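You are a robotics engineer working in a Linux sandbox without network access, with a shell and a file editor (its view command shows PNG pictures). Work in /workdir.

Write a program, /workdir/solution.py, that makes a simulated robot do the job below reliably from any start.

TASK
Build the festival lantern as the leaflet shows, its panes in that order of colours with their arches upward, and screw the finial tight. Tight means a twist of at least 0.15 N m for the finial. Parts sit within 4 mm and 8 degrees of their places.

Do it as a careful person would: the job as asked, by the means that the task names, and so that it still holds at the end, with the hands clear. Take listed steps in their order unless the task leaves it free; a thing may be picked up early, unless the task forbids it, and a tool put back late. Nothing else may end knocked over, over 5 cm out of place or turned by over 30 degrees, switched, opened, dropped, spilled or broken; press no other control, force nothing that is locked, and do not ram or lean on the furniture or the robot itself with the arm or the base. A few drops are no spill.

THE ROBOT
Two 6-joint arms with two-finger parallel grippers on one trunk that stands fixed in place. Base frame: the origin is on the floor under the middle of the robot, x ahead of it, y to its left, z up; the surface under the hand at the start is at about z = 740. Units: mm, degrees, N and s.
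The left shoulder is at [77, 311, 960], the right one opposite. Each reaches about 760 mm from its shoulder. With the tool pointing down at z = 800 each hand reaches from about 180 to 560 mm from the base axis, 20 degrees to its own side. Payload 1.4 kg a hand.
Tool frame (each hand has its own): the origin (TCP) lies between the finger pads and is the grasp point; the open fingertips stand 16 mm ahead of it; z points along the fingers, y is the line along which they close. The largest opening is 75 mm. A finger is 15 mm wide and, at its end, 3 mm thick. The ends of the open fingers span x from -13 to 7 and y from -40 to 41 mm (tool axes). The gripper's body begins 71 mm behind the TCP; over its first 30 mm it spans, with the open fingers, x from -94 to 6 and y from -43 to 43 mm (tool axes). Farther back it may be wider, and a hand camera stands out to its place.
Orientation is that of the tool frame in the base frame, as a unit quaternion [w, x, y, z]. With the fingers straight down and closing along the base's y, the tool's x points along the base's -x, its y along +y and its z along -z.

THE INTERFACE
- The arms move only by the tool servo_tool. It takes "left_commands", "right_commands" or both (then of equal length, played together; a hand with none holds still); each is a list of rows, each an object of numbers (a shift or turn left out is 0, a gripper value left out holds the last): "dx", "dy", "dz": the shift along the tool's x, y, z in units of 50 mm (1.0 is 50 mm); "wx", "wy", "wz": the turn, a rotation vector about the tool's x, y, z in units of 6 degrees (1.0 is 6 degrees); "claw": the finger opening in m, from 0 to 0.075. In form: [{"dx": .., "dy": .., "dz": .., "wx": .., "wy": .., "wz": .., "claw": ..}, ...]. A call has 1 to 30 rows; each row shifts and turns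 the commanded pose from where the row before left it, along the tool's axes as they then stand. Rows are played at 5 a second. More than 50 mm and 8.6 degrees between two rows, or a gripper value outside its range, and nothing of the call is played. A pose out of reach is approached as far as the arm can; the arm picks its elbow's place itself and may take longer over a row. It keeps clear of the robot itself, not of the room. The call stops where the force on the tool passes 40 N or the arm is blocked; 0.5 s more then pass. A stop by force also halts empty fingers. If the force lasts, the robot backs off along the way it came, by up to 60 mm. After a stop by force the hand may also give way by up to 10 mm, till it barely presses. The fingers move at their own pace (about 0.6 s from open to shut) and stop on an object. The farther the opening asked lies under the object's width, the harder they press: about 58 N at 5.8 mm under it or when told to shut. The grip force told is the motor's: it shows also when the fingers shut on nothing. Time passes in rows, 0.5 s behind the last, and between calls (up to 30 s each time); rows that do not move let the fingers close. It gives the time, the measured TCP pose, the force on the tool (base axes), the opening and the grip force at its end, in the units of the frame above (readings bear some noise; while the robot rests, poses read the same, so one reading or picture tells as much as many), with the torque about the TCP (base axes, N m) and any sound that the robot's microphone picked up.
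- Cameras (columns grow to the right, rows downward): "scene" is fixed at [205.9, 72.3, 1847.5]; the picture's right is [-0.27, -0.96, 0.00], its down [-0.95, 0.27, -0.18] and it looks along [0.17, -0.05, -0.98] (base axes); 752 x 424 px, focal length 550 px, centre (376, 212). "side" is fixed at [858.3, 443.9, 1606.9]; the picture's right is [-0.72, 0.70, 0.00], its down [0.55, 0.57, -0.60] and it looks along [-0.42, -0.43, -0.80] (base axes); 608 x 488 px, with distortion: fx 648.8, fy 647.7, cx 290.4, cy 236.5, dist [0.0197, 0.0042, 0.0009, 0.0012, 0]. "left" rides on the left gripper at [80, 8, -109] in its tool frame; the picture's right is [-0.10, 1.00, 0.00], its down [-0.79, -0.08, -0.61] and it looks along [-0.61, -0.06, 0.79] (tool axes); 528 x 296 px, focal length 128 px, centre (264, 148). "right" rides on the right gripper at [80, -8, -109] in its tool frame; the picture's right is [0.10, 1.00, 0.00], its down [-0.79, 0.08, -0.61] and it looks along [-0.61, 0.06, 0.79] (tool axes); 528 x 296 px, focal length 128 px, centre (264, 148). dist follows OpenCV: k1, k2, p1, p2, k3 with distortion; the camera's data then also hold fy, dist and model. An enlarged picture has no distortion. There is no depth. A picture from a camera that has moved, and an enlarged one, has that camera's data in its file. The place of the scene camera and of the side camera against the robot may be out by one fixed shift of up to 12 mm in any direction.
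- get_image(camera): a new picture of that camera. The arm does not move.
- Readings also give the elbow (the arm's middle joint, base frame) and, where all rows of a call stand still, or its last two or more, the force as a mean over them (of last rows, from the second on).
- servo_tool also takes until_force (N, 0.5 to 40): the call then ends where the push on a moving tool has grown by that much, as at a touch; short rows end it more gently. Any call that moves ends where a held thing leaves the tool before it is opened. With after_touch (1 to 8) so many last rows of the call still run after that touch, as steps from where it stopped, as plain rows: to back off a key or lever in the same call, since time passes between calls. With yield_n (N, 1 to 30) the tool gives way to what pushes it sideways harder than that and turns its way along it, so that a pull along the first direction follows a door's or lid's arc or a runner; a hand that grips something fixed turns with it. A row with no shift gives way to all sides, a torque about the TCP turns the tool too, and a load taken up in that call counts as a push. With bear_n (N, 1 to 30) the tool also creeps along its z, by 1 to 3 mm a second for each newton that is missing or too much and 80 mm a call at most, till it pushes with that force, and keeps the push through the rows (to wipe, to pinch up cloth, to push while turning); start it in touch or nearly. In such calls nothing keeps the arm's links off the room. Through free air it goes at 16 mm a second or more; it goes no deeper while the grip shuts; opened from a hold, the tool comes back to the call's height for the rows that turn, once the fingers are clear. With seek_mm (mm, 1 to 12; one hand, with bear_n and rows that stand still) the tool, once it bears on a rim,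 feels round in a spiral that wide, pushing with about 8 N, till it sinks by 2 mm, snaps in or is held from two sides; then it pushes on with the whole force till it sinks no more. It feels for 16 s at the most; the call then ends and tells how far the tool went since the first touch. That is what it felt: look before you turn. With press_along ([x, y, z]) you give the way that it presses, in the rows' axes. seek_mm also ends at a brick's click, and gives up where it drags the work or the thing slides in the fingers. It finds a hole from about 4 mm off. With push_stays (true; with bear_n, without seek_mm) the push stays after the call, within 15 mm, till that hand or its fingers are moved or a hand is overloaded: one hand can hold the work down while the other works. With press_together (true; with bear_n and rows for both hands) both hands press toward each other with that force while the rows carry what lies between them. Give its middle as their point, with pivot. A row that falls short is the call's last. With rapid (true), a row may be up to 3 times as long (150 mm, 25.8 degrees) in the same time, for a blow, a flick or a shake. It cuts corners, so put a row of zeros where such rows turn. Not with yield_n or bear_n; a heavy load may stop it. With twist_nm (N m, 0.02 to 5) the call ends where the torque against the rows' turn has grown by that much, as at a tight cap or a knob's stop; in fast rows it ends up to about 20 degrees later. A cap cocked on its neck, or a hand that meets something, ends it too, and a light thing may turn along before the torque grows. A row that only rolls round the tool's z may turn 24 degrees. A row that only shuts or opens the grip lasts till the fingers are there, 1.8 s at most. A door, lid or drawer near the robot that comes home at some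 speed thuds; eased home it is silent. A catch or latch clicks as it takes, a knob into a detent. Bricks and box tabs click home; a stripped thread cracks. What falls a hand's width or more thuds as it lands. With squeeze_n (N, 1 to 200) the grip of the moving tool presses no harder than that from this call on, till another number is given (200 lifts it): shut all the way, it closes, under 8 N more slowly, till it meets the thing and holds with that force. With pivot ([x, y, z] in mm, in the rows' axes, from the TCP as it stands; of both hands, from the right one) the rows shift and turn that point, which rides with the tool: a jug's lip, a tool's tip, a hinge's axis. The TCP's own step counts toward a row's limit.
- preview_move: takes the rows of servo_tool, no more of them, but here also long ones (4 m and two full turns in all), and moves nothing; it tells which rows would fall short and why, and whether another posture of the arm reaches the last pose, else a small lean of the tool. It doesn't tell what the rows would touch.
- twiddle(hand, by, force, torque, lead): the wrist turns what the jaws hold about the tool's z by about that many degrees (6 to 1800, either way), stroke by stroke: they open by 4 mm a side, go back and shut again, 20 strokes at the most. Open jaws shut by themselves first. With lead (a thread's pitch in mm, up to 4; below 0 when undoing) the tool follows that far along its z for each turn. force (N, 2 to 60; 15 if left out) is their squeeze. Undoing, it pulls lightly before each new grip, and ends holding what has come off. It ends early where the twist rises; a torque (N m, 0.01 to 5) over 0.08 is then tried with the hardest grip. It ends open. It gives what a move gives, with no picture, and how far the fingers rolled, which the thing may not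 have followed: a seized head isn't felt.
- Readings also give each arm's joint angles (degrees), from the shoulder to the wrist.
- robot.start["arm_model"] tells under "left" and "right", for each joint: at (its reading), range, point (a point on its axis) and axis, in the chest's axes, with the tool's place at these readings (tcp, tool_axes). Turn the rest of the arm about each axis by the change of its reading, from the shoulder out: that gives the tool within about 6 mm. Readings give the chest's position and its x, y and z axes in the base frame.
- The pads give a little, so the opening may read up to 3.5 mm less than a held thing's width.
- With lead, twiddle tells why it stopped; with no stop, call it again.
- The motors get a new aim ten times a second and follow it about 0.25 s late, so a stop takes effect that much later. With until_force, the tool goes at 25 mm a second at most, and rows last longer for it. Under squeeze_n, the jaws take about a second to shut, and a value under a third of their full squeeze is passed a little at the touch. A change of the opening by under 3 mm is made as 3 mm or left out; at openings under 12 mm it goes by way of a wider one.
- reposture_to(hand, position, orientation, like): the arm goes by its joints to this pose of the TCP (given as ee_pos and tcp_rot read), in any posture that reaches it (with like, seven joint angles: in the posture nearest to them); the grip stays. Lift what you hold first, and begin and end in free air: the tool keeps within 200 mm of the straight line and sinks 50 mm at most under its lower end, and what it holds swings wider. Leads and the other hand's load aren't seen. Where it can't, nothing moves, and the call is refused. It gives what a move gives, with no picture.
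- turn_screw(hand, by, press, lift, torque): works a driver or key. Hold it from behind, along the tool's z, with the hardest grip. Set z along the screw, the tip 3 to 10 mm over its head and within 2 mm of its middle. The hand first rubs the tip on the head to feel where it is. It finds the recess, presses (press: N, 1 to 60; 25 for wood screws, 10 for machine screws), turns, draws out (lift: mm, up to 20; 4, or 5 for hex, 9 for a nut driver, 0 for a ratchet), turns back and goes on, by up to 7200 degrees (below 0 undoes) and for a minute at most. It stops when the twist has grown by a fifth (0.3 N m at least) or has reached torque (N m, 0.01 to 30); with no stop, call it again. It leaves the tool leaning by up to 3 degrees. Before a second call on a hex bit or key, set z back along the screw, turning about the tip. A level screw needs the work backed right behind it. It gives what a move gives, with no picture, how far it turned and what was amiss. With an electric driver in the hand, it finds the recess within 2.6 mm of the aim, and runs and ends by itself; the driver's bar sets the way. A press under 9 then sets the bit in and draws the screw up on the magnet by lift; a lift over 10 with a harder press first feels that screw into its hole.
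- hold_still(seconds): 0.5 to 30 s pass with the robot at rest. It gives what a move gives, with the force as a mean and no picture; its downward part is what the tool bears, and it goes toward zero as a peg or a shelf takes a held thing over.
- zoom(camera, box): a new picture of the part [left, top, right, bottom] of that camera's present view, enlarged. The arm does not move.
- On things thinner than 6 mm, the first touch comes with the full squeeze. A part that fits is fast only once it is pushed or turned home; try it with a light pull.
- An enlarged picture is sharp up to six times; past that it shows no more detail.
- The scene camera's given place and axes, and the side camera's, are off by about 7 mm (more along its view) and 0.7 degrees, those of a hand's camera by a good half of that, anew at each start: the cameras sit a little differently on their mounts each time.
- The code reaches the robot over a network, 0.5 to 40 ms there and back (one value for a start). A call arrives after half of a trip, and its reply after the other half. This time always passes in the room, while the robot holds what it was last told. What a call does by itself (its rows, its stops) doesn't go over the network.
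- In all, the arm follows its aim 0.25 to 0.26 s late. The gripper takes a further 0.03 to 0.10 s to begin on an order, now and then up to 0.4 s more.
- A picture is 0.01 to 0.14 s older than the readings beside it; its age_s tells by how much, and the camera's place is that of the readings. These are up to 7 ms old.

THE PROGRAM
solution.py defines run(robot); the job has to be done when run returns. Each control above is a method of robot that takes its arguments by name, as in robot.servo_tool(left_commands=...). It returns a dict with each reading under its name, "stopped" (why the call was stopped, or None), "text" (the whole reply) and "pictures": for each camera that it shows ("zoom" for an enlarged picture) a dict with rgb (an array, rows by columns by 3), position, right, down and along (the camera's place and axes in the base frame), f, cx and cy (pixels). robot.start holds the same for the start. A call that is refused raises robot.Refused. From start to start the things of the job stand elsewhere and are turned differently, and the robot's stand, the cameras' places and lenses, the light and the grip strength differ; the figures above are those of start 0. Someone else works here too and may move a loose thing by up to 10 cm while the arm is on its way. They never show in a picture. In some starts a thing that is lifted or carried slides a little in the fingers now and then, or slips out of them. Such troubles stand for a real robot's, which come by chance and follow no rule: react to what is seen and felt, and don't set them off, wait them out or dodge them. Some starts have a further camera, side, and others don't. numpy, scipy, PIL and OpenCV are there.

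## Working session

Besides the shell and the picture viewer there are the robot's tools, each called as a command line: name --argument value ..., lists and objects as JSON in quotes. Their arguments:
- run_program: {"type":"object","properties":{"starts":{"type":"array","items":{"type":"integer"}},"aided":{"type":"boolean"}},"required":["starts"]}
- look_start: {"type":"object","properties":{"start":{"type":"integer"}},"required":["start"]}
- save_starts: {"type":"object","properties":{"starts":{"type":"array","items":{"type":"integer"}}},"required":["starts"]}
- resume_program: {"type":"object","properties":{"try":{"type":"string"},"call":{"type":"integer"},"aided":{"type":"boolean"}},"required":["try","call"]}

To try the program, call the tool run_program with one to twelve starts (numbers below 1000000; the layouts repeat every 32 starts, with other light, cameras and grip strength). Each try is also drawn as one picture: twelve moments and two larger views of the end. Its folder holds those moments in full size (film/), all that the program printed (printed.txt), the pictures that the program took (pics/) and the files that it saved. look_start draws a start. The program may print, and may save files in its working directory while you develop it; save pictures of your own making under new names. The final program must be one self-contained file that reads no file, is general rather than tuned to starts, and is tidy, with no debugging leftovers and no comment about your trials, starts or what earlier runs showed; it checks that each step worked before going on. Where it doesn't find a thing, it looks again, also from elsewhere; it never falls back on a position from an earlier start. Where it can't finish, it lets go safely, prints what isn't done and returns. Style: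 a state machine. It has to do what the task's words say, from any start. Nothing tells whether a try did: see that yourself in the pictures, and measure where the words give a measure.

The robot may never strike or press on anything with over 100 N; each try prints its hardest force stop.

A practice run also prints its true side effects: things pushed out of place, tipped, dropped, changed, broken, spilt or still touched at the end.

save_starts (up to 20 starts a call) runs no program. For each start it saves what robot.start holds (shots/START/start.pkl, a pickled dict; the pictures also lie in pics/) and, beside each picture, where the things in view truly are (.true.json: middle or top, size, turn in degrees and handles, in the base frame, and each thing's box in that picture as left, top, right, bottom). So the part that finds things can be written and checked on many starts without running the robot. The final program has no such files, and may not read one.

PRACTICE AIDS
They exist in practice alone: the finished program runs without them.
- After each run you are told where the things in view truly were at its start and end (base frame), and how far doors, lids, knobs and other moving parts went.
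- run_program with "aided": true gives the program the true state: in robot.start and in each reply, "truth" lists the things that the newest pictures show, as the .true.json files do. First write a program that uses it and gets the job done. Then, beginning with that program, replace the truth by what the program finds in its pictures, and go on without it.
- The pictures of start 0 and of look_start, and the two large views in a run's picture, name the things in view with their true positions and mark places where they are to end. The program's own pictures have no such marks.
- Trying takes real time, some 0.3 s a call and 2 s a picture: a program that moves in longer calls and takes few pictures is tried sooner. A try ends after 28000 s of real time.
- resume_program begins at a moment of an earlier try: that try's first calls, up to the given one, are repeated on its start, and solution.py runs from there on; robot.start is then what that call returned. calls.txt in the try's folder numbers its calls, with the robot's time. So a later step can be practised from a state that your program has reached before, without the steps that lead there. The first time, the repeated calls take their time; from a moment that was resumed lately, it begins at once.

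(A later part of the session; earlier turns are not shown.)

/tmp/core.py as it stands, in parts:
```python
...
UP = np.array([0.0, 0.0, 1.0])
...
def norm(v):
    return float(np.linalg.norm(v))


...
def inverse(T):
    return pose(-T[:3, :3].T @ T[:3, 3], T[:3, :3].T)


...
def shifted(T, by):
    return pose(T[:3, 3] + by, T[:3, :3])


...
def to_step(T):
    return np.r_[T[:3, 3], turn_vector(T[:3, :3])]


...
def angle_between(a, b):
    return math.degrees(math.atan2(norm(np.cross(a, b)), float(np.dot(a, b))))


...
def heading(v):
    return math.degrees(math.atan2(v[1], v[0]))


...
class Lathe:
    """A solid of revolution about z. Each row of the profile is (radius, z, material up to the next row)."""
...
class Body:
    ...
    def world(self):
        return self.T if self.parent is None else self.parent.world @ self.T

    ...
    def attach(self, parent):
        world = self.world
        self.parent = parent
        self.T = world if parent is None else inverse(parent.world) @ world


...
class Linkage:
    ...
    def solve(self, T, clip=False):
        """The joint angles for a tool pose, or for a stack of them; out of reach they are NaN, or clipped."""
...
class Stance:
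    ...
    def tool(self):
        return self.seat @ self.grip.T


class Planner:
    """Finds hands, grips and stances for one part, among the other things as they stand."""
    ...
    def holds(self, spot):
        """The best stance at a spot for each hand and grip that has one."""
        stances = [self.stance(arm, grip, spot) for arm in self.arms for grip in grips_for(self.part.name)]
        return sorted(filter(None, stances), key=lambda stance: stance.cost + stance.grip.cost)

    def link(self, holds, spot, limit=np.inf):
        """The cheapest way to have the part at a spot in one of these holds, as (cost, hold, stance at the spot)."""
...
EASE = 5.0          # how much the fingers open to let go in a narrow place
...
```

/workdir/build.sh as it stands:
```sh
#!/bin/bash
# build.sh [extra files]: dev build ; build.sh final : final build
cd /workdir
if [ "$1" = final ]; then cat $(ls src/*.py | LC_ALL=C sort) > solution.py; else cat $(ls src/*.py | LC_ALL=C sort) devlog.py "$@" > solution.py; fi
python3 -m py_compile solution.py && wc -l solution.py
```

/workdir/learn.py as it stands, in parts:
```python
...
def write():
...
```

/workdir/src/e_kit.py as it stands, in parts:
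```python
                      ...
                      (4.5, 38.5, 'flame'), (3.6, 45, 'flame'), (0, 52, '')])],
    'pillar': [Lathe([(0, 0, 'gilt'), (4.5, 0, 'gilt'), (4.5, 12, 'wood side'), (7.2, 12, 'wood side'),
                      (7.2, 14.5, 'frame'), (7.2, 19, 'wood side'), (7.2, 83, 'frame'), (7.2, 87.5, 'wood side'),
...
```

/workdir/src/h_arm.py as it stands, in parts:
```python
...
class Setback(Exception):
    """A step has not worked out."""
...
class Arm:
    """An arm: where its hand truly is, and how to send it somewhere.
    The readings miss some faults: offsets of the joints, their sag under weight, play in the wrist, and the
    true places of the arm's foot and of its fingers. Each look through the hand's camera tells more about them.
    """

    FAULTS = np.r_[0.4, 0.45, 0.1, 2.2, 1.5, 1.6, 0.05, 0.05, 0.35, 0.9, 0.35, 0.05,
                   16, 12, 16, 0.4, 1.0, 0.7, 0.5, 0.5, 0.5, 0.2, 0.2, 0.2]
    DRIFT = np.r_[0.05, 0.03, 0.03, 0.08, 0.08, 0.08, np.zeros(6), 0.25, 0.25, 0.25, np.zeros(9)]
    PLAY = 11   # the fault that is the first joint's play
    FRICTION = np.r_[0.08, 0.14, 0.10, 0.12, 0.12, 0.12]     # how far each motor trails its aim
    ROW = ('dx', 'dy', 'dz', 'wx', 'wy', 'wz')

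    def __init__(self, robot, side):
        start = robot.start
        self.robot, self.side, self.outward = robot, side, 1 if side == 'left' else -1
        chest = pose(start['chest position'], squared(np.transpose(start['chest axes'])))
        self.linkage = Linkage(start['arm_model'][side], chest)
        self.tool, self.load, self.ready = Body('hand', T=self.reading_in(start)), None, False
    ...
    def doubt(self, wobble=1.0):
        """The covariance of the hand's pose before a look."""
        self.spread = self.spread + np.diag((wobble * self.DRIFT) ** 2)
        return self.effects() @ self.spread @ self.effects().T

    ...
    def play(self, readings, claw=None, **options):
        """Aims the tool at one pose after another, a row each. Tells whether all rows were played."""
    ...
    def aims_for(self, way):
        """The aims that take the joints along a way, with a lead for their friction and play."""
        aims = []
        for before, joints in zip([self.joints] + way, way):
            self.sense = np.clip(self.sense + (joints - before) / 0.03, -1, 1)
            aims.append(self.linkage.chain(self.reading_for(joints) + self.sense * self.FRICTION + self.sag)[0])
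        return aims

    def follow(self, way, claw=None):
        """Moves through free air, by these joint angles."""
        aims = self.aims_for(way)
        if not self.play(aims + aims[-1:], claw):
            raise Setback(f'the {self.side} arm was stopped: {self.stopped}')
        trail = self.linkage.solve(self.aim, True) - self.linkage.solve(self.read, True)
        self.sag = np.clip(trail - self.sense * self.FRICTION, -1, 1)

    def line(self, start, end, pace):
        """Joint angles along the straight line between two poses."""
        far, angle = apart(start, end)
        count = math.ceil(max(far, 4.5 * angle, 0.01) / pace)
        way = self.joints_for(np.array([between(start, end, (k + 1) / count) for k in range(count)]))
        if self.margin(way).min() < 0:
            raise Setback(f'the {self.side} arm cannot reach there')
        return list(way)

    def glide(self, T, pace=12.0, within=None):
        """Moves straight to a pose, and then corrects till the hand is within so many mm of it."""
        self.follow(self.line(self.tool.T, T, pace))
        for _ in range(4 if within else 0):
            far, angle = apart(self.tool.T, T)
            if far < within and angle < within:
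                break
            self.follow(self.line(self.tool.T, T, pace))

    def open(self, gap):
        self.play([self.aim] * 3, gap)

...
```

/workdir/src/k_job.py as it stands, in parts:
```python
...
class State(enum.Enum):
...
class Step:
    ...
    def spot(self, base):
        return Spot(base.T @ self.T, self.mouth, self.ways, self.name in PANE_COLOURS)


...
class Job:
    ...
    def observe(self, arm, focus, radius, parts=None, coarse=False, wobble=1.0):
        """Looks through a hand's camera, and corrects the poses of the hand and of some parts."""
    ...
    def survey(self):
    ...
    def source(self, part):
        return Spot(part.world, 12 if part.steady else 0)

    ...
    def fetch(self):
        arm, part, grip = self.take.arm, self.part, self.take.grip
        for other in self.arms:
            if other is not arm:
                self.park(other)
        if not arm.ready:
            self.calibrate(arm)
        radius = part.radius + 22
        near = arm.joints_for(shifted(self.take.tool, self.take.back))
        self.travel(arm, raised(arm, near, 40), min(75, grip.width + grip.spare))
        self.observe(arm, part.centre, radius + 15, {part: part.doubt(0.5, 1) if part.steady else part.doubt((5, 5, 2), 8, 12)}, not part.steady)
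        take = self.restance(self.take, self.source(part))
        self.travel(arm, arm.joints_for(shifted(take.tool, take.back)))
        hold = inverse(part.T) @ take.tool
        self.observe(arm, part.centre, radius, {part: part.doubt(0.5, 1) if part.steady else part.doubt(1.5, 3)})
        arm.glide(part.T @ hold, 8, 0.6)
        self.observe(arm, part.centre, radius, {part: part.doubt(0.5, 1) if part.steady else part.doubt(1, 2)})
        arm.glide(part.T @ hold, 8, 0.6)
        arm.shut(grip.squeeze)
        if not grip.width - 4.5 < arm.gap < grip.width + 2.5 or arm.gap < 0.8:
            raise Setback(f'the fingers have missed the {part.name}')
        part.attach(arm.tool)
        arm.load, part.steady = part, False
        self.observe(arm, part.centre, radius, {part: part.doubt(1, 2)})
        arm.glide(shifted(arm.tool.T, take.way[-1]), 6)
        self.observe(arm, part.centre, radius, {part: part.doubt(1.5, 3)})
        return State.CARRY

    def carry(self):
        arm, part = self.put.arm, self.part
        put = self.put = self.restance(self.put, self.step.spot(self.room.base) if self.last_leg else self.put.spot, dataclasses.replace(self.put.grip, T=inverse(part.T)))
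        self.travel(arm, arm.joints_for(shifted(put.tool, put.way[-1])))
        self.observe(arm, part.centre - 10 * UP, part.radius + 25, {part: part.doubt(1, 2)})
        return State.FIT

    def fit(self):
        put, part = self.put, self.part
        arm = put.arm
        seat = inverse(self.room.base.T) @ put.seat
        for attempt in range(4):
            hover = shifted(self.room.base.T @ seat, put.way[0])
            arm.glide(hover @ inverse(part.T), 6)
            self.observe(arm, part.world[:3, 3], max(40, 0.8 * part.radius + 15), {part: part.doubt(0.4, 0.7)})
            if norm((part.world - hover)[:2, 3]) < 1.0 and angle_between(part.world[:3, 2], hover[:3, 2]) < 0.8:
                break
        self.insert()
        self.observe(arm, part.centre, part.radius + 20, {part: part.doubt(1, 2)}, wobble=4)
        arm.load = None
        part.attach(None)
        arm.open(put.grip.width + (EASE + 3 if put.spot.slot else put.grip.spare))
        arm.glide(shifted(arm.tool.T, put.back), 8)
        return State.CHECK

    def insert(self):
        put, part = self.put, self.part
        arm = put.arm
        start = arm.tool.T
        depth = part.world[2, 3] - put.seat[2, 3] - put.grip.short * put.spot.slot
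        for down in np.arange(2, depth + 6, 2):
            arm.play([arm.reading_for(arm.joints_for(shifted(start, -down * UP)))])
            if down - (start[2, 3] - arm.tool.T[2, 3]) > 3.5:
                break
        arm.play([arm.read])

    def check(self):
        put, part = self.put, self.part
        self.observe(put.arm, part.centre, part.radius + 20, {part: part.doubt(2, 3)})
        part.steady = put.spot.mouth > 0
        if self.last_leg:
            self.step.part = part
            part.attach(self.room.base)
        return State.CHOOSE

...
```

View /workdir/v/a.png

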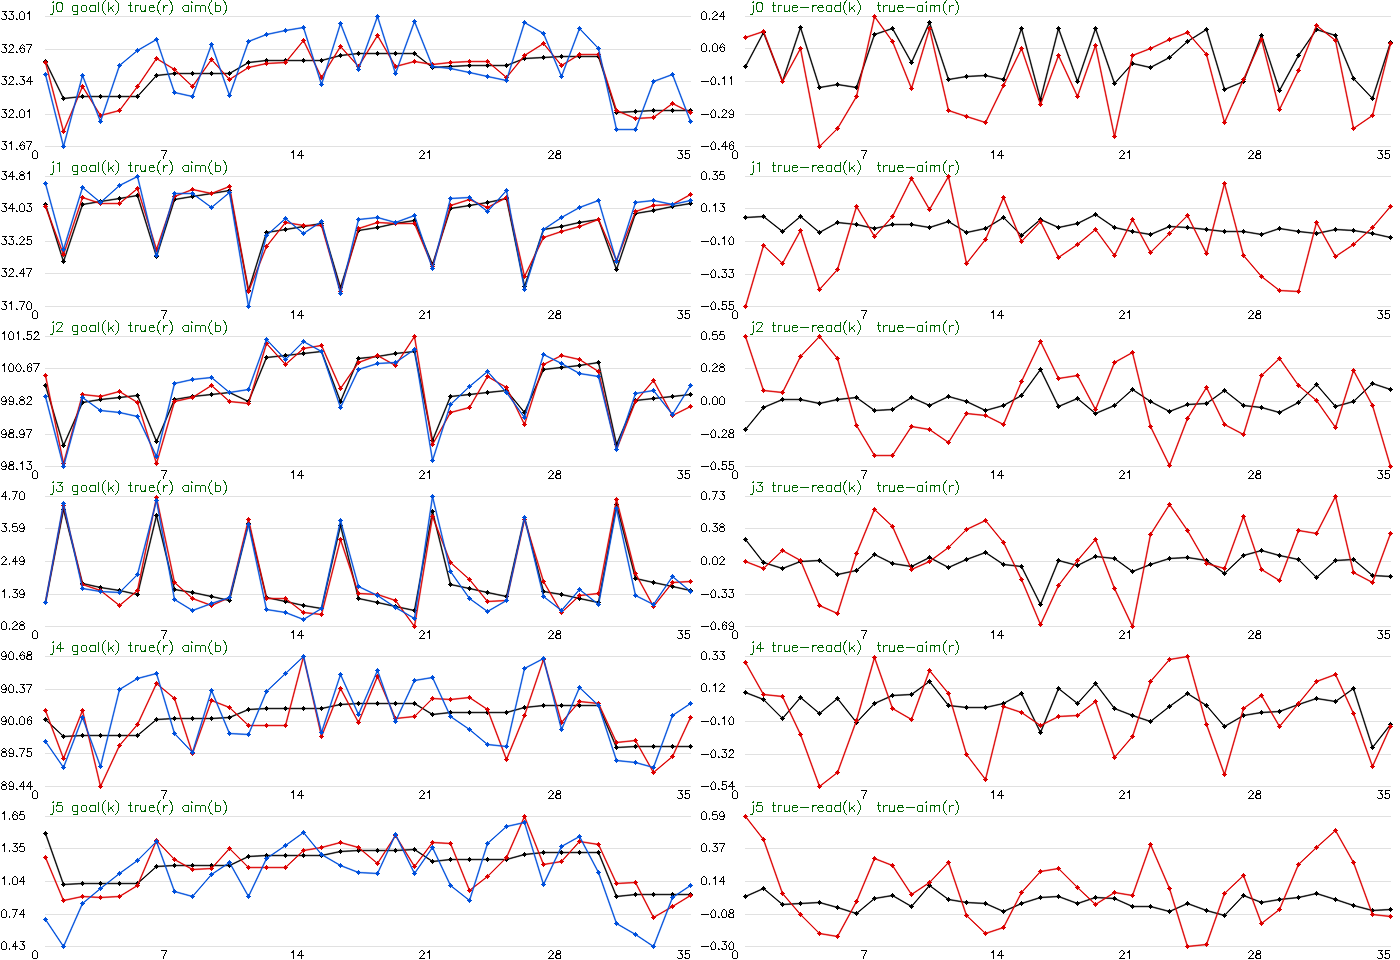

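```bash
cd /workdir
python3 - <<'E'
s=open('src/h_arm.py').read()
s=s.replace("FRICTION = np.r_[0.08, 0.14, 0.10, 0.12, 0.12, 0.12]","FRICTION = np.r_[0.03, 0.12, 0.06, 0.10, 0.10, 0.10]")
s=s.replace("(joints - before) / 0.03, -1, 1)","(joints - before) / 0.08, -1, 1)")
a=s.index("    def follow"); b=s.index("    def line")
s=s[:a]+'''    def follow(self, way, claw=None, free=True):
        """Moves by these joint angles; free tells that nothing is touched on the way."""
        aims = self.aims_for(way)
        if not self.play(aims + aims[-1:], claw):
            raise Setback(f'the {self.side} arm was stopped: {self.stopped}')
        if free:
            trail = self.linkage.solve(self.aim, True) - self.linkage.solve(self.read, True)
            self.sag = np.clip(0.4 * self.sag + 0.6 * (trail - self.sense * self.FRICTION), -1, 1)

'''+s[b:]
a=s.index("    def glide"); b=s.index("    def open")
s=s[:a]+'''    def glide(self, T, pace=8.0, free=True):
        self.follow(self.line(self.tool.T, T, pace), free=free)

'''+s[b:]
open('src/h_arm.py','w').write(s)
s=open('src/k_job.py').read()
s=s.replace("""        arm.glide(part.T @ hold, 8, 0.6)
        self.observe(arm, part.centre, radius, {part: part.doubt(0.5, 1) if part.steady else part.doubt(1, 2)})
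        arm.glide(part.T @ hold, 8, 0.6)
""","""        for _ in range(4):
            arm.glide(part.world @ hold)
            self.observe(arm, part.centre, radius, {part: part.doubt(0.5, 1) if part.steady else part.doubt(1, 2)})
            off = to_step(inverse(part.world @ hold) @ arm.tool.T)
            if abs(off[1]) < 0.8 and norm(off[:3]) < 1.8:
                break
""")
s=s.replace("hold = inverse(part.T) @ take.tool","hold = inverse(part.world) @ take.tool")
a=s.index("    def fit(self)"); b=s.index("    def check")
s=s[:a]+'''    def fit(self):
        put, part = self.put, self.part
        arm = put.arm
        seat = inverse(self.room.base.T) @ put.seat
        mouth = put.spot.mouth

        def look(doubt):
            self.observe(arm, part.world[:3, 3], max(40, 0.8 * part.radius + 15), {part: part.doubt(doubt, 2 * doubt)}, wobble=2)
            return (part.world - self.room.base.T @ seat)[:3, 3]

        def go(height, held, free):
            arm.glide(shifted(self.room.base.T @ seat, height * UP) @ inverse(held), 4, free)

        for attempt in range(8):
            for _ in range(6):
                go(mouth + 3, part.T, True)
                off = look(0.4)
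                if norm(off[:2]) < 0.9:
                    break
            held = part.T
            go(mouth - 4, held, False)
            if look(0.8)[2] < mouth - 2:
                break
        go(self.height, held, False)
        look(0.8)
        arm.load = None
        part.attach(None)
        arm.open(put.grip.width + (EASE + 3 if put.spot.slot else put.grip.spare))
        self.observe(arm, part.centre, part.radius + 20, {part: part.doubt(1, 2)}, wobble=4)
        arm.glide(shifted(arm.tool.T, put.back), 8)
        return State.CHECK

'''+s[b:]
open('src/k_job.py','w').write(s)
s=open('src/e_kit.py').read()
s=s.replace("'pillar': [Lathe([(0, 0, 'gilt'), (4.5, 0, 'gilt'), (4.5, 12,","'pillar': [Lathe([(0, 0, 'gilt'), (3.4, 0, 'gilt'), (4.5, 2.5, 'gilt'), (4.5, 12,")
open('src/e_kit.py','w').write(s)
E
cat > x1.py <<'E'
def tru(job,c):
    t=_TRUTH[0]; t=t['things'] if isinstance(t,dict) else t
    x=min([x for x in t if 'pillar' in x['name']],key=lambda x:norm(x['centre']-job.O-c)); return x['centre']-job.O-c,x['yaw'],x['tilt']
def experiment(job):
    job.survey(); P=job.steps[2:8]; rng=np.random.default_rng(int(abs(job.arms[0].read[0,3]*1000+job.robot.start['left_ee_pos'][0]*10))); R=open('res.txt','w'); part=None; last=-1
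    opn=Arm.open
    def op(arm,gap):
        job.pre=(tru(job,job.part.centre),job.part.world.copy(),job.room.base.T.copy(),arm.force); opn(arm,gap)
    Arm.open=op
    for trial in range(14):
        k=rng.choice([i for i in range(6) if i!=last and all(norm(p.world[:2,3]-P[i].spot(job.room.base).T[:2,3])>10 for p in job.room.parts)]); last=k; job.step=P[k]; job.height=(2.,-1.)[trial%2]
        if part is None:
            c=[p for p in job.room.parts if p.name=='pillar' and p.world[2,3]<5]
            if not c: break
            part=min(c,key=lambda p:p.T[0,3]+.1*p.T[1,3])
        job.part=part; part.attach(None); goal=job.step.spot(job.room.base); pl=Planner(job.room,job.arms,part)
        _,job.take,job.put=pl.link(pl.holds(job.source(part)),goal); job.last_leg=True
        if not job.take: continue
        try:
            job.fetch(); job.carry(); job.fit(); job.check()
        except Setback as e:
            print(trial,'SETBACK',e,tru(job,part.centre),file=R,flush=True); job.room.parts.remove(part); part=None; a=job.take.arm; a.load=None; opn(a,30); a.glide(shifted(a.tool.T,40*UP)); continue
        c=carry(goal.T,part.middle); (d0,y0,t0),W,B,F=job.pre; d1,y1,t1=tru(job,carry(job.step.spot(job.room.base).T,part.middle))
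        print(trial,f't{_N[1]:.0f} sock{heading(job.step.T[:3,3]):.0f} {job.put.arm.side[0]} tilt{angle_between(job.put.tool[:3,2],-UP):.0f} pre z{W[2,3]:.1f} off{carry(inverse(B),W[:3,3])[:2]-job.step.T[:2,3]} ax{np.degrees(W[:2,2])} yaw{y0} F{F} | post {d1.round()} yaw{y1} tilt{t1} kick{to_step(inverse(B)@job.room.base.T)[[0,1,5]].round(1)}',file=R,flush=True)
        job.step.part=None
        if norm(d1)>5: job.room.parts.remove(part); part=None
E
./build.sh x1.py
```

```text
1706 solution.py
```

run_program --starts '[0,1,2,4,7]' --aided true

```text
start 0: the program ran to its end; ended at 485 s after 601 calls; force stops 0; side effects: none; picture: runs/015_start0/film.png
truly, at the start (base frame, mm): lantern pillar middle [365.0, 115.0, 802.0], turned -90.0 degrees; lantern pane middle [365.0, 242.0, 792.0], turned -90.0 degrees; lantern pillar middle [440.0, 115.0, 802.0], turned -90.0 degrees; lantern pane middle [440.0, 322.0, 792.0], turned -90.0 degrees; lantern pillar middle [515.0, 115.0, 802.0], turned -90.0 degrees; lantern pane middle [440.0, 242.0, 792.0], turned -90.0 degrees; lantern pillar middle [365.0, 170.0, 802.0], turned -90.0 degrees; lantern pane middle [515.0, 322.0, 792.0], turned -90.0 degrees; lantern pillar middle [440.0, 170.0, 802.0], turned -90.0 degrees; lantern pane middle [515.0, 242.0, 792.0], turned -90.0 degrees; lantern pillar middle [515.0, 170.0, 802.0], turned -90.0 degrees; lantern pane middle [365.0, 322.0, 792.0], turned -90.0 degrees; candle holder middle [579.0, 41.0, 757.0], turned 87.0 degrees; battery candle middle [244.0, -191.0, 766.0], turned -164.0 degrees; roof ring middle [480.0, -230.0, 755.0], turned -90.0 degrees; lantern dome middle [413.0, -434.0, 794.0], turned 62.0 degrees
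truly, at the end (base frame, mm): lantern pillar middle [175.0, -46.0, 53.0], turned 176.0 degrees; lantern pane middle [365.0, 242.0, 792.0], turned -90.0 degrees; lantern pillar middle [403.0, 10.0, 818.0], turned -127.0 degrees; lantern pane middle [440.0, 322.0, 792.0], turned -90.0 degrees; lantern pillar middle [515.0, 115.0, 802.0], turned -90.0 degrees; lantern pane middle [440.0, 242.0, 792.0], turned -90.0 degrees; lantern pillar middle [858.0, -562.0, 748.0], turned 0.0 degrees; lantern pane middle [515.0, 322.0, 792.0], turned -90.0 degrees; lantern pillar middle [440.0, 170.0, 802.0], turned -90.0 degrees; lantern pane middle [515.0, 242.0, 792.0], turned -90.0 degrees; lantern pillar middle [515.0, 170.0, 802.0], turned -90.0 degrees; lantern pane middle [365.0, 322.0, 792.0], turned -90.0 degrees; candle holder middle [579.0, 41.0, 757.0], turned 87.0 degrees; battery candle middle [244.0, -191.0, 766.0], turned -164.0 degrees; roof ring middle [480.0, -230.0, 755.0], turned -90.0 degrees; lantern dome middle [413.0, -434.0, 794.0], turned 62.0 degrees

start 1: the program ran to its end; ended at 455 s after 575 calls; force stops 0; side effects: none; picture: runs/015_start1/film.png
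truly, at the start (base frame, mm): lantern pillar middle [365.0, 165.0, 802.0], turned -90.0 degrees; lantern pane middle [365.0, 292.0, 792.0], turned -90.0 degrees; lantern pillar middle [440.0, 165.0, 802.0], turned -90.0 degrees; lantern pane middle [440.0, 372.0, 792.0], turned -90.0 degrees; lantern pillar middle [515.0, 165.0, 802.0], turned -90.0 degrees; lantern pane middle [440.0, 292.0, 792.0], turned -90.0 degrees; lantern pillar middle [365.0, 220.0, 802.0], turned -90.0 degrees; lantern pane middle [515.0, 372.0, 792.0], turned -90.0 degrees; lantern pillar middle [440.0, 220.0, 802.0], turned -90.0 degrees; lantern pane middle [515.0, 292.0, 792.0], turned -90.0 degrees; lantern pillar middle [515.0, 220.0, 802.0], turned -90.0 degrees; lantern pane middle [365.0, 372.0, 792.0], turned -90.0 degrees; candle holder middle [267.0, -12.0, 757.0], turned 91.0 degrees; battery candle middle [245.0, -304.0, 770.0], turned -90.0 degrees; roof ring middle [519.0, -204.0, 755.0], turned 5.0 degrees; lantern dome middle [474.0, -363.0, 794.0], turned -86.0 degrees
truly, at the end (base frame, mm): lantern pillar middle [278.0, -293.0, 756.0], turned 56.0 degrees; lantern pane middle [365.0, 292.0, 792.0], turned -90.0 degrees; lantern pillar middle [440.0, 165.0, 802.0], turned -90.0 degrees; lantern pane middle [440.0, 372.0, 792.0], turned -90.0 degrees; lantern pillar middle [515.0, 165.0, 802.0], turned -90.0 degrees; lantern pane middle [440.0, 292.0, 792.0], turned -90.0 degrees; lantern pillar middle [407.0, 54.0, 818.0], turned -109.0 degrees; lantern pane middle [515.0, 372.0, 792.0], turned -90.0 degrees; lantern pillar middle [440.0, 220.0, 802.0], turned -90.0 degrees; lantern pane middle [515.0, 292.0, 792.0], turned -90.0 degrees; lantern pillar middle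 [515.0, 220.0, 802.0], turned -90.0 degrees; lantern pane middle [365.0, 372.0, 792.0], turned -90.0 degrees; candle holder middle [267.0, -12.0, 757.0], turned 91.0 degrees; battery candle middle [244.0, -305.0, 770.0], turned -89.0 degrees; roof ring middle [519.0, -204.0, 755.0], turned 5.0 degrees; lantern dome middle [474.0, -363.0, 794.0], turned -86.0 degrees

start 2: the program ran to its end; ended at 411 s after 526 calls; force stops 0; side effects: none; picture: runs/015_start2/film.png
truly, at the start (base frame, mm): lantern pillar middle [365.0, 65.0, 802.0], turned -90.0 degrees; lantern pane middle [365.0, 192.0, 792.0], turned -90.0 degrees; lantern pillar middle [440.0, 65.0, 802.0], turned -90.0 degrees; lantern pane middle [440.0, 272.0, 792.0], turned -90.0 degrees; lantern pillar middle [515.0, 65.0, 802.0], turned -90.0 degrees; lantern pane middle [440.0, 192.0, 792.0], turned -90.0 degrees; lantern pillar middle [365.0, 120.0, 802.0], turned -90.0 degrees; lantern pane middle [515.0, 272.0, 792.0], turned -90.0 degrees; lantern pillar middle [440.0, 120.0, 802.0], turned -90.0 degrees; lantern pane middle [515.0, 192.0, 792.0], turned -90.0 degrees; lantern pillar middle [515.0, 120.0, 802.0], turned -90.0 degrees; lantern pane middle [365.0, 272.0, 792.0], turned -90.0 degrees; candle holder middle [329.0, -5.0, 757.0], turned 96.0 degrees; battery candle middle [245.0, -17.0, 770.0], turned -35.0 degrees; roof ring middle [455.0, -347.0, 755.0], turned -90.0 degrees; lantern dome middle [481.0, -522.0, 790.0], turned 107.0 degrees
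truly, at the end (base frame, mm): lantern pillar middle [649.0, -135.0, 748.0], turned -176.0 degrees; lantern pane middle [365.0, 192.0, 792.0], turned -90.0 degrees; lantern pillar middle [604.0, -76.0, 755.0], turned 125.0 degrees; lantern pane middle [440.0, 272.0, 792.0], turned -90.0 degrees; lantern pillar middle [515.0, 65.0, 802.0], turned -90.0 degrees; lantern pane middle [440.0, 192.0, 792.0], turned -90.0 degrees; lantern pillar middle [452.0, -70.0, 779.0], turned -58.0 degrees; lantern pane middle [515.0, 272.0, 792.0], turned -90.0 degrees; lantern pillar middle [440.0, 120.0, 802.0], turned -90.0 degrees; lantern pane middle [515.0, 192.0, 792.0], turned -90.0 degrees; lantern pillar middle [515.0, 120.0, 802.0], turned -90.0 degrees; lantern pane middle [365.0, 272.0, 792.0], turned -90.0 degrees; candle holder middle [329.0, -5.0, 757.0], turned 96.0 degrees; battery candle middle [245.0, -17.0, 770.0], turned -35.0 degrees; roof ring middle [455.0, -347.0, 755.0], turned -90.0 degrees; lantern dome middle [481.0, -522.0, 790.0], turned 106.0 degrees

start 4: the program ran to its end; ended at 509 s after 672 calls; force stops 0; side effects: none; picture: runs/015_start4/film.png
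truly, at the start (base frame, mm): lantern pillar middle [365.0, 115.0, 802.0], turned -90.0 degrees; lantern pane middle [365.0, 242.0, 792.0], turned -90.0 degrees; lantern pillar middle [440.0, 115.0, 802.0], turned -90.0 degrees; lantern pane middle [440.0, 322.0, 792.0], turned -90.0 degrees; lantern pillar middle [515.0, 115.0, 802.0], turned -90.0 degrees; lantern pane middle [440.0, 242.0, 792.0], turned -90.0 degrees; lantern pillar middle [365.0, 170.0, 802.0], turned -90.0 degrees; lantern pane middle [515.0, 322.0, 792.0], turned -90.0 degrees; lantern pillar middle [440.0, 170.0, 802.0], turned -90.0 degrees; lantern pane middle [515.0, 242.0, 792.0], turned -90.0 degrees; lantern pillar middle [515.0, 170.0, 802.0], turned -90.0 degrees; lantern pane middle [365.0, 322.0, 792.0], turned -90.0 degrees; candle holder middle [339.0, 14.0, 757.0], turned 61.0 degrees; battery candle middle [344.0, -77.0, 775.0], turned 105.0 degrees; roof ring middle [520.0, -244.0, 755.0], turned 17.0 degrees; lantern dome middle [431.0, -427.0, 794.0], turned -45.0 degrees
truly, at the end (base frame, mm): lantern pillar middle [552.0, -45.0, 772.0], turned 25.0 degrees; lantern pane middle [365.0, 242.0, 792.0], turned -90.0 degrees; lantern pillar middle [440.0, 115.0, 802.0], turned -90.0 degrees; lantern pane middle [440.0, 322.0, 792.0], turned -90.0 degrees; lantern pillar middle [515.0, 115.0, 802.0], turned -90.0 degrees; lantern pane middle [440.0, 242.0, 792.0], turned -90.0 degrees; lantern pillar middle [465.0, -96.0, 818.0], turned -121.0 degrees; lantern pane middle [515.0, 322.0, 792.0], turned -90.0 degrees; lantern pillar middle [440.0, 170.0, 802.0], turned -90.0 degrees; lantern pane middle [515.0, 242.0, 792.0], turned -90.0 degrees; lantern pillar middle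 [515.0, 170.0, 802.0], turned -90.0 degrees; lantern pane middle [365.0, 322.0, 792.0], turned -90.0 degrees; candle holder middle [339.0, 14.0, 757.0], turned 61.0 degrees; battery candle middle [344.0, -77.0, 775.0], turned 105.0 degrees; roof ring middle [520.0, -244.0, 755.0], turned 17.0 degrees; lantern dome middle [431.0, -427.0, 794.0], turned -45.0 degrees

start 7: the program ran to its end; ended at 445 s after 581 calls; force stops 1, the hardest at 117 N; side effects: lantern base tipped; lantern pillar1 on the floor; picture: runs/015_start7/film.png
truly, at the start (base frame, mm): lantern pillar middle [415.0, 65.0, 802.0], turned -90.0 degrees; lantern pane middle [415.0, 192.0, 792.0], turned -90.0 degrees; lantern pillar middle [490.0, 65.0, 802.0], turned -90.0 degrees; lantern pane middle [490.0, 272.0, 792.0], turned -90.0 degrees; lantern pillar middle [565.0, 65.0, 802.0], turned -90.0 degrees; lantern pane middle [490.0, 192.0, 792.0], turned -90.0 degrees; lantern pillar middle [415.0, 120.0, 802.0], turned -90.0 degrees; lantern pane middle [565.0, 272.0, 792.0], turned -90.0 degrees; lantern pillar middle [490.0, 120.0, 802.0], turned -90.0 degrees; lantern pane middle [565.0, 192.0, 792.0], turned -90.0 degrees; lantern pillar middle [565.0, 120.0, 802.0], turned -90.0 degrees; lantern pane middle [415.0, 272.0, 792.0], turned -90.0 degrees; candle holder middle [504.0, -482.0, 757.0], turned 40.0 degrees; battery candle middle [325.0, -13.0, 775.0], turned -143.0 degrees; roof ring middle [514.0, -318.0, 755.0], turned 90.0 degrees; lantern dome middle [633.0, -473.0, 794.0], turned 87.0 degrees
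truly, at the end (base frame, mm): lantern pillar middle [545.0, -226.0, 756.0], turned 100.0 degrees; lantern pane middle [415.0, 192.0, 792.0], turned -90.0 degrees; lantern pillar middle [975.0, 922.0, 8.0], turned 100.0 degrees; lantern pane middle [492.0, 272.0, 792.0], turned -90.0 degrees; lantern pillar middle [383.0, -153.0, 757.0], turned 52.0 degrees; lantern pane middle [490.0, 192.0, 792.0], turned -90.0 degrees; lantern pillar middle [544.0, 39.0, 756.0], turned 110.0 degrees; lantern pane middle [566.0, 272.0, 792.0], turned -90.0 degrees; lantern pillar middle [578.0, -111.0, 802.0], turned -122.0 degrees; lantern pane middle [566.0, 192.0, 792.0], turned -90.0 degrees; lantern pillar middle [509.0, -49.0, 802.0], turned -120.0 degrees; lantern pane middle [416.0, 272.0, 792.0], turned -90.0 degrees; candle holder middle [504.0, -482.0, 757.0], turned 40.0 degrees; battery candle middle [325.0, -13.0, 775.0], turned -143.0 degrees; roof ring middle [514.0, -318.0, 755.0], turned 90.0 degrees; lantern dome middle [633.0, -473.0, 794.0], turned 87.0 degrees
```

```bash
cd /workdir; for s in 0 1 2 4 7; do echo == $s; sed 's/  */ /g;s/\[ /[/g;s/ \]/]/g;s/\.0 / /g' runs/015_start$s/res.txt | cut -c1-175; done
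```

```text
== 0
0 t58 sock-150 r tilt30 pre z17.9 off[-0.38 -0.45] ax[0.03 0.13] yaw-120 F[-0.5 1. 0.3] | post [0. -0. 0.] yaw-120 tilt0 kick[-0.1 0.1 -0.1]
1 SETBACK the right arm was stopped: stopped in row 8 (right hand): the held thing left the tool; the commanded pose is now the measured one (array([-55.15, -12.93, -66.92]), 
2 t137 sock-90 r tilt40 pre z17.4 off[-0.27 -0.03] ax[-0.27 0.01] yaw-123 F[0.2 0.1 0.2] | post [-0. -0. 0.] yaw-123 tilt0 kick[-0.2 0.1 -0.1]
3 t161 sock-30 r tilt30 pre z16.5 off[-0.48 -0.71] ax[-0.19 0.06] yaw-123 F[0.5 0.7 -0.1] | post [-0. -1. -0.] yaw-123 tilt0 kick[0. 0. -0.]
4 t190 sock150 r tilt30 pre z18.7 off[-0.84 -0.58] ax[-0.02 0.19] yaw-112 F[1.3 1.1 -0.1] | post [-0. -0. -0.] yaw-133 tilt0 kick[-1.7 2.3 -0.7]
5 t226 sock-30 r tilt30 pre z17.2 off[-1.02 -0.28] ax[0.12 0.15] yaw-143 F[-0.3 0.5 3.3] | post [-1. 0. -0.] yaw-143 tilt0 kick[0.1 0.2 -0.]
6 t252 sock-90 r tilt30 pre z17.5 off[-0.06 -0.16] ax[0.02 -0.02] yaw-143 F[0.6 -0.3 -0.4] | post [-0. 0. 0.] yaw-143 tilt0 kick[-0.3 0.1 -0.1]
7 t281 sock150 r tilt31 pre z16.8 off[-0.37 -0.43] ax[-0.06 0.05] yaw-133 F[-1.1 -1.4 1.8] | post [-0. -0. -0.] yaw-133 tilt0 kick[-0.1 -0.1 -0.1]
8 t325 sock30 l tilt40 pre z19.7 off[-0.29 0.18] ax[-0.06 -0.02] yaw-124 F[0.5 -0.5 0.6] | post [-1. 0. -0.] yaw-123 tilt0 kick[-0. -0. -0.]
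9 t349 sock-150 l tilt40 pre z16.1 off[0.03 -0.24] ax[0.36 -0.48] yaw-144 F[1.5 0.4 -0.6] | post [0. -1. 0.] yaw-144 tilt0 kick[-0.1 0.1 0.]
10 t388 sock150 r tilt30 pre z18.8 off[-0.54 -0.1] ax[-0.62 -0.09] yaw-134 F[0. -0.9 0.5] | post [-0. -0. -0.] yaw-134 tilt0 kick[-0.2 -0.1 -0.1]
11 t430 sock30 l tilt41 pre z16.2 off[-0.32 0.24] ax[0.17 -0.31] yaw-124 F[-0.8 0.5 4.1] | post [0. -1. -0.] yaw-124 tilt0 kick[-0.1 -0. -0.]
12 t454 sock90 l tilt40 pre z18.4 off[-0.02 0.17] ax[-0.01 0.11] yaw-125 F[0.3 -1.1 0.1] | post [-19. 69. -16.] yaw-90 tilt0 kick[-2. 7.4 2.7]
13 t485 sock150 l tilt20 pre z17.3 off[-0.69 0.71] ax[0.61 -0.26] yaw-127 F[-1.5 0.2 5.4] | post [0. -0. -0.] yaw-127 tilt0 kick[0.3 0. 0.]
== 1
0 t52 sock30 l tilt29 pre z19.3 off[-0.18 0.37] ax[0.06 -0.12] yaw-117 F[0.6 0.1 -0.2] | post [-1. -0. -0.] yaw-117 tilt0 kick[-0.1 -0.1 -0.1]
1 t76 sock150 l tilt30 pre z16 off[-0.24 -0.23] ax[0.31 -0.12] yaw-126 F[-1.6 1.4 3.8] | post [-0. -0. 0.] yaw-126 tilt0 kick[0.1 -0.1 -0.]
2 t104 sock30 l tilt31 pre z17.7 off[-0.26 0.41] ax[0.18 0.17] yaw-127 F[-1.1 1.3 0.] | post [-1. 0. -0.] yaw-127 tilt0 kick[-0. -0.1 -0.2]
3 t130 sock-90 l tilt41 pre z15.9 off[0.46 0.21] ax[-0.28 0.26] yaw-146 F[-0.6 -0.7 1.4] | post [-1. 1. -0.] yaw-146 tilt0 kick[-0.2 0.1 0.2]
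4 t155 sock90 l tilt41 pre z17.8 off[0.47 -0.02] ax[0.15 0.12] yaw-134 F[0.5 -0.1 0.5] | post [-1. 0. -0.] yaw-134 tilt0 kick[-0. -0.3 -0.1]
5 t182 sock30 l tilt30 pre z16.6 off[-0.68 0.06] ax[0.69 -0.5] yaw-133 F[-0.4 2.8 2.2] | post [-0. -0. -0.] yaw-133 tilt0 kick[0. -0.2 -0.1]
6 t208 sock-150 l tilt30 pre z19 off[-0.54 0.21] ax[-0.12 0.27] yaw-142 F[0.2 0.7 0.1] | post [-1. 0. -0.] yaw-142 tilt0 kick[-0. -0.2 0.1]
7 t232 sock90 l tilt31 pre z16.3 off[-0.38 0.39] ax[0.55 -0.33] yaw-131 F[-2.3 1.6 3.9] | post [0. 0. -0.] yaw-131 tilt0 kick[0.1 -0.2 0.1]
8 t258 sock-150 l tilt31 pre z18.2 off[-0.46 0.56] ax[-0.13 0.11] yaw-140 F[0.1 -0.8 0.1] | post [32. 177. -16.] yaw-90 tilt0 kick[-1.2 0.5 0.4]
9 t293 sock-90 l tilt30 pre z16.5 off[-0.51 0.79] ax[0.27 0.07] yaw-119 F[0.2 -0.5 1.5] | post [0. 1. -0.] yaw-119 tilt0 kick[0.1 0.1 0.2]
10 t342 sock-30 r tilt40 pre z18.6 off[-0.45 0.03] ax[-0.32 -0.05] yaw-120 F[0.2 -0.3 1.1] | post [-0. -0. -0.] yaw-120 tilt0 kick[0.1 0.1 -0.]
11 t384 sock90 l tilt40 pre z15.9 off[0.68 -0.43] ax[-0.35 0.3] yaw-119 F[-1.8 0.5 3.6] | post [0. -0. -0.] yaw-119 tilt0 kick[-0. -0.2 -0.]
12 t411 sock-90 l tilt41 pre z19.2 off[0.45 0.25] ax[-0.03 -0.] yaw-129 F[0.1 -0.5 1.] | post [-0. 1. -0.] yaw-129 tilt0 kick[0. 0. 0.2]
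13 t455 sock150 r tilt30 pre z16.7 off[-0.68 -0.72] ax[-0.26 0.22] yaw-109 F[-0.1 -0.4 2.] | post [-0. -0. -0.] yaw-109 tilt0 kick[-0.2 -0.2 -0.1]
== 2
0 t54 sock-150 r tilt29 pre z18.6 off[-0.18 -0.44] ax[0.09 0.12] yaw-121 F[-0.5 0.1 0.4] | post [0. -0. -0.] yaw-121 tilt0 kick[-0. 0. -0.1]
1 t80 sock-30 r tilt30 pre z17.1 off[-0.89 -0.55] ax[-0.28 -0.05] yaw-132 F[-0.4 0. 2.9] | post [-1. -0. -0.] yaw-132 tilt0 kick[-0. 0. 0.]
2 t106 sock150 r tilt29 pre z19.2 off[-0.79 -0.91] ax[0.05 -0.12] yaw-112 F[0.2 0.5 0.5] | post [-0. 0. -0.] yaw-112 tilt0 kick[-0.3 -0.3 -0.1]
3 t132 sock-30 r tilt30 pre z17.1 off[-0.87 -0.06] ax[-0.34 -0.07] yaw-132 F[-0.9 0.3 5.2] | post [-1. 1. -0.] yaw-132 tilt0 kick[0. -0. 0.]
4 SETBACK the right arm was stopped: stopped in row 6 (right hand): the held thing left the tool; the commanded pose is now the measured one (array([8.4 , 5.65, -15.45]), -78.
5 t183 sock-90 r tilt29 pre z16.5 off[-0.78 -0.28] ax[-0.15 0.03] yaw-129 F[-0.8 0.2 4.4] | post [-0. 0. 0.] yaw-129 tilt0 kick[-0. 0. -0.]
6 t210 sock90 r tilt30 pre z17.6 off[-0.8 -0.81] ax[0.15 0.13] yaw-119 F[-0.1 -0.2 0.2] | post [-0. 0. -0.] yaw-119 tilt0 kick[-0. -0. -0.1]
7 t237 sock150 r tilt30 pre z16.9 off[-0.26 -0.09] ax[0.02 -0.03] yaw-119 F[-0.8 -0.5 5.8] | post [0. -0. -0.] yaw-119 tilt0 kick[-0.2 -0.1 -0.1]
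8 t269 sock90 r tilt31 pre z18.1 off[-1.13 -0.6] ax[-0.11 -0.13] yaw-119 F[-1. 0.1 0.3] | post [-9. -57. -39.] yaw-39 tilt93 kick[-2.6 2.4 -1.6]
9 t296 sock150 r tilt29 pre z16.8 off[-0.18 -0.11] ax[-0.17 -0.23] yaw-110 F[-2. -1.6 4.7] | post [0. 1. -0.] yaw-110 tilt0 kick[-0.2 -0.2 -0.1]
10 t322 sock-30 r tilt30 pre z19.2 off[-1.04 -0.4] ax[0.02 0.14] yaw-131 F[0.8 -0.6 0.1] | post [-0. -0. -0.] yaw-131 tilt0 kick[-0.1 0. 0.]
11 t357 sock90 r tilt29 pre z17.6 off[-0.99 -0.64] ax[-0.09 0.11] yaw-111 F[-1.3 -1.6 5.6] | post [-0. -0. -0.] yaw-111 tilt0 kick[-0. 0.2 -0.1]
12 t382 sock-90 r tilt31 pre z19 off[-0.43 -0.07] ax[-0.05 0.19] yaw-132 F[-0.5 0. -0.7] | post [0. 0. -0.] yaw-132 tilt0 kick[-0. 0.1 -0.1]
13 t410 sock-30 r tilt31 pre z17.5 off[-1.33 -0.62] ax[0.03 0.1] yaw-133 F[-1. -0.4 4.3] | post [-68. 42. -39.] yaw-58 tilt93 kick[-1. -1.5 -0.7]
== 4
0 t57 sock-90 r tilt29 pre z19 off[-0.67 -0.08] ax[-0.09 -0.12] yaw-120 F[0.1 0. -0.1] | post [-0. -0. 0.] yaw-120 tilt0 kick[-0.2 0.1 -0.1]
1 t84 sock-30 r tilt30 pre z16.9 off[-0.89 -0.83] ax[0.1 0.06] yaw-121 F[-0.1 -0.1 2.6] | post [-1. -0. -0.] yaw-121 tilt0 kick[-0. -0. -0.1]
2 t113 sock30 r tilt41 pre z18.6 off[-0.85 -0.18] ax[-0.3 -0.02] yaw-122 F[-0.4 -1.7 0.3] | post [-0. -0. -0.] yaw-122 tilt0 kick[-0.1 0. -0.]
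3 t146 sock90 r tilt40 pre z16.6 off[-0.36 -0.06] ax[-0.19 0.1] yaw-114 F[-0.7 -1.1 4.2] | post [-0. 1. -0.] yaw-114 tilt0 kick[-0. 0.1 -0.2]
4 t172 sock-150 r tilt29 pre z18.4 off[-0.39 -0.43] ax[0.04 0.15] yaw-123 F[0.1 0.5 0.3] | post [0. 0. -0.] yaw-123 tilt0 kick[0. -0.1 -0.1]
5 t201 sock90 r tilt30 pre z17.3 off[-0.97 -0.89] ax[-0.43 0.] yaw-113 F[1.4 0. 0.8] | post [-0. -0. -0.] yaw-113 tilt0 kick[0. 0.1 -0.1]
6 t250 sock150 l tilt29 pre z17 off[-0.41 0.35] ax[0.7 0.01] yaw-123 F[-1. 0.4 -0.2] | post [0. -0. -0.] yaw-124 tilt0 kick[0. 0. -0.]
7 t293 sock-150 r tilt30 pre z16.4 off[-0.08 -0.41] ax[0.14 0.26] yaw-133 F[-1.2 -0.6 1.4] | post [0. 0. -0.] yaw-133 tilt0 kick[-0. 0. -0.1]
8 t322 sock-30 r tilt30 pre z18.1 off[-0.87 -0.73] ax[-0.27 -0.21] yaw-133 F[0.7 -0.8 0.2] | post [-1. -0. -0.] yaw-133 tilt0 kick[0. 0. 0.]
9 t349 sock-150 r tilt30 pre z16.4 off[-0.15 -0.29] ax[0.48 0.26] yaw-133 F[-1.5 -1.7 6.2] | post [0. 0. -0.] yaw-133 tilt0 kick[-0. -0. -0.1]
10 t376 sock-90 r tilt30 pre z20.8 off[-0.06 -0.51] ax[-0.46 -0.16] yaw-134 F[-0.4 0.1 0.8] | post [-0. 0. -0.] yaw-133 tilt0 kick[-0.2 0.1 -0.1]
11 t439 sock-30 r tilt30 pre z23.8 off[9.56 5.28] ax[-0.92 -0.35] yaw-136 F[-1. 0.4 4.] | post [28. 18. -46.] yaw26 tilt116 kick[-0.1 -0.1 -0.1]
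12 t478 sock30 r tilt40 pre z18.3 off[-0.52 -0.77] ax[-0.25 -0.23] yaw-120 F[2.2 0.4 0.6] | post [-0. -0. -0.] yaw-121 tilt0 kick[-0.1 0. 0.]
13 t509 sock-90 r tilt40 pre z16 off[0.01 0.33] ax[-0.31 0.25] yaw-121 F[-0.9 -0.4 1.2] | post [-0. 0. -0.] yaw-121 tilt0 kick[-0.2 0.1 -0.1]
== 7
0 t53 sock-30 r tilt39 pre z19.5 off[-0.27 -0.08] ax[-0.37 0.08] yaw-119 F[0.1 -0.2 0.4] | post [-28. -112. -62.] yaw101 tilt90 kick[0.2 -0.2 -0.]
1 t83 sock-150 r tilt39 pre z16.4 off[-0.22 -0.34] ax[0.03 0.33] yaw-109 F[0.4 0.5 -0.4] | post [-0. 0. 0.] yaw-109 tilt0 kick[-0.2 -0.2 -0.1]
2 t113 sock90 r tilt29 pre z19.1 off[-0.47 -0.49] ax[-0.08 -0.] yaw-100 F[-0.1 -0.2 0.] | post [39. 34. -51.] yaw97 tilt108 kick[-0.6 1.7 -0.5]
3 t140 sock150 r tilt39 pre z16 off[0.45 0.34] ax[-0.37 -0.17] yaw-110 F[-1.1 -0.8 4.5] | post [0. 1. -0.] yaw-110 tilt0 kick[-0.1 -0.1 -0.]
4 t168 sock-90 r tilt30 pre z18.8 off[-0.6 0.08] ax[-0.32 -0.11] yaw-119 F[-0.2 -0.1 -0.9] | post [-0. 1. 0.] yaw-119 tilt0 kick[-0. -0. -0.]
5 t193 sock-30 r tilt40 pre z16.6 off[-0.61 0.03] ax[0.55 0.31] yaw-118 F[-2. -0.6 1.7] | post [-1. -0. -0.] yaw-118 tilt0 kick[0.1 -0.1 0.]
6 t224 sock-90 r tilt40 pre z18.8 off[-0.47 0.09] ax[-0.16 0.15] yaw-118 F[0.3 -0.2 0.] | post [-1. -0. 0.] yaw-120 tilt0 kick[-0.7 -0.6 -1.2]
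7 t252 sock30 r tilt40 pre z16.8 off[-0.71 -0.16] ax[-0.05 0.3] yaw-111 F[0.5 0.2 0.9] | post [0. 0. -0.] yaw-110 tilt0 kick[-0. 0. -0.1]
8 t278 sock-90 r tilt40 pre z19.2 off[-0.18 0.24] ax[-0.16 0.14] yaw-119 F[-1.3 -1. 0.4] | post [-1. 0. 0.] yaw-119 tilt0 kick[-0. 0.1 -0.]
9 t309 sock90 r tilt41 pre z17.5 off[-0.13 0.19] ax[-0.26 -0.12] yaw-109 F[-0.6 -0.4 0.] | post [0. 0. -0.] yaw-109 tilt0 kick[-0.1 0. -0.2]
10 SETBACK the fingers have missed the pillar (array([30.43, 49.85, -61.26]), 110.0, 90)
11 t358 sock-30 r tilt50 pre z16.1 off[0.21 -13.71] ax[0.11 0.06] yaw-122 F[0.5 0.3 0.6] | post [5. -15. -16.] yaw-122 tilt0 kick[-1.1 5.4 -4.]
12 t411 sock30 l tilt50 pre z17.4 off[4.21 -12.8] ax[-0.32 -0.01] yaw-110 F[0.6 -1.1 -1.3] | post [-36. 17. -62.] yaw110 tilt90 kick[13.4 30.2 0.4]
13 t445 sock-90 l tilt50 pre z16 off[-5.89 4.88] ax[0.2 -0.09] yaw-121 F[0.8 0.4 -0.7] | post [-20. -2. -16.] yaw-120 tilt0 kick[14.5 4.8 1.8]
```

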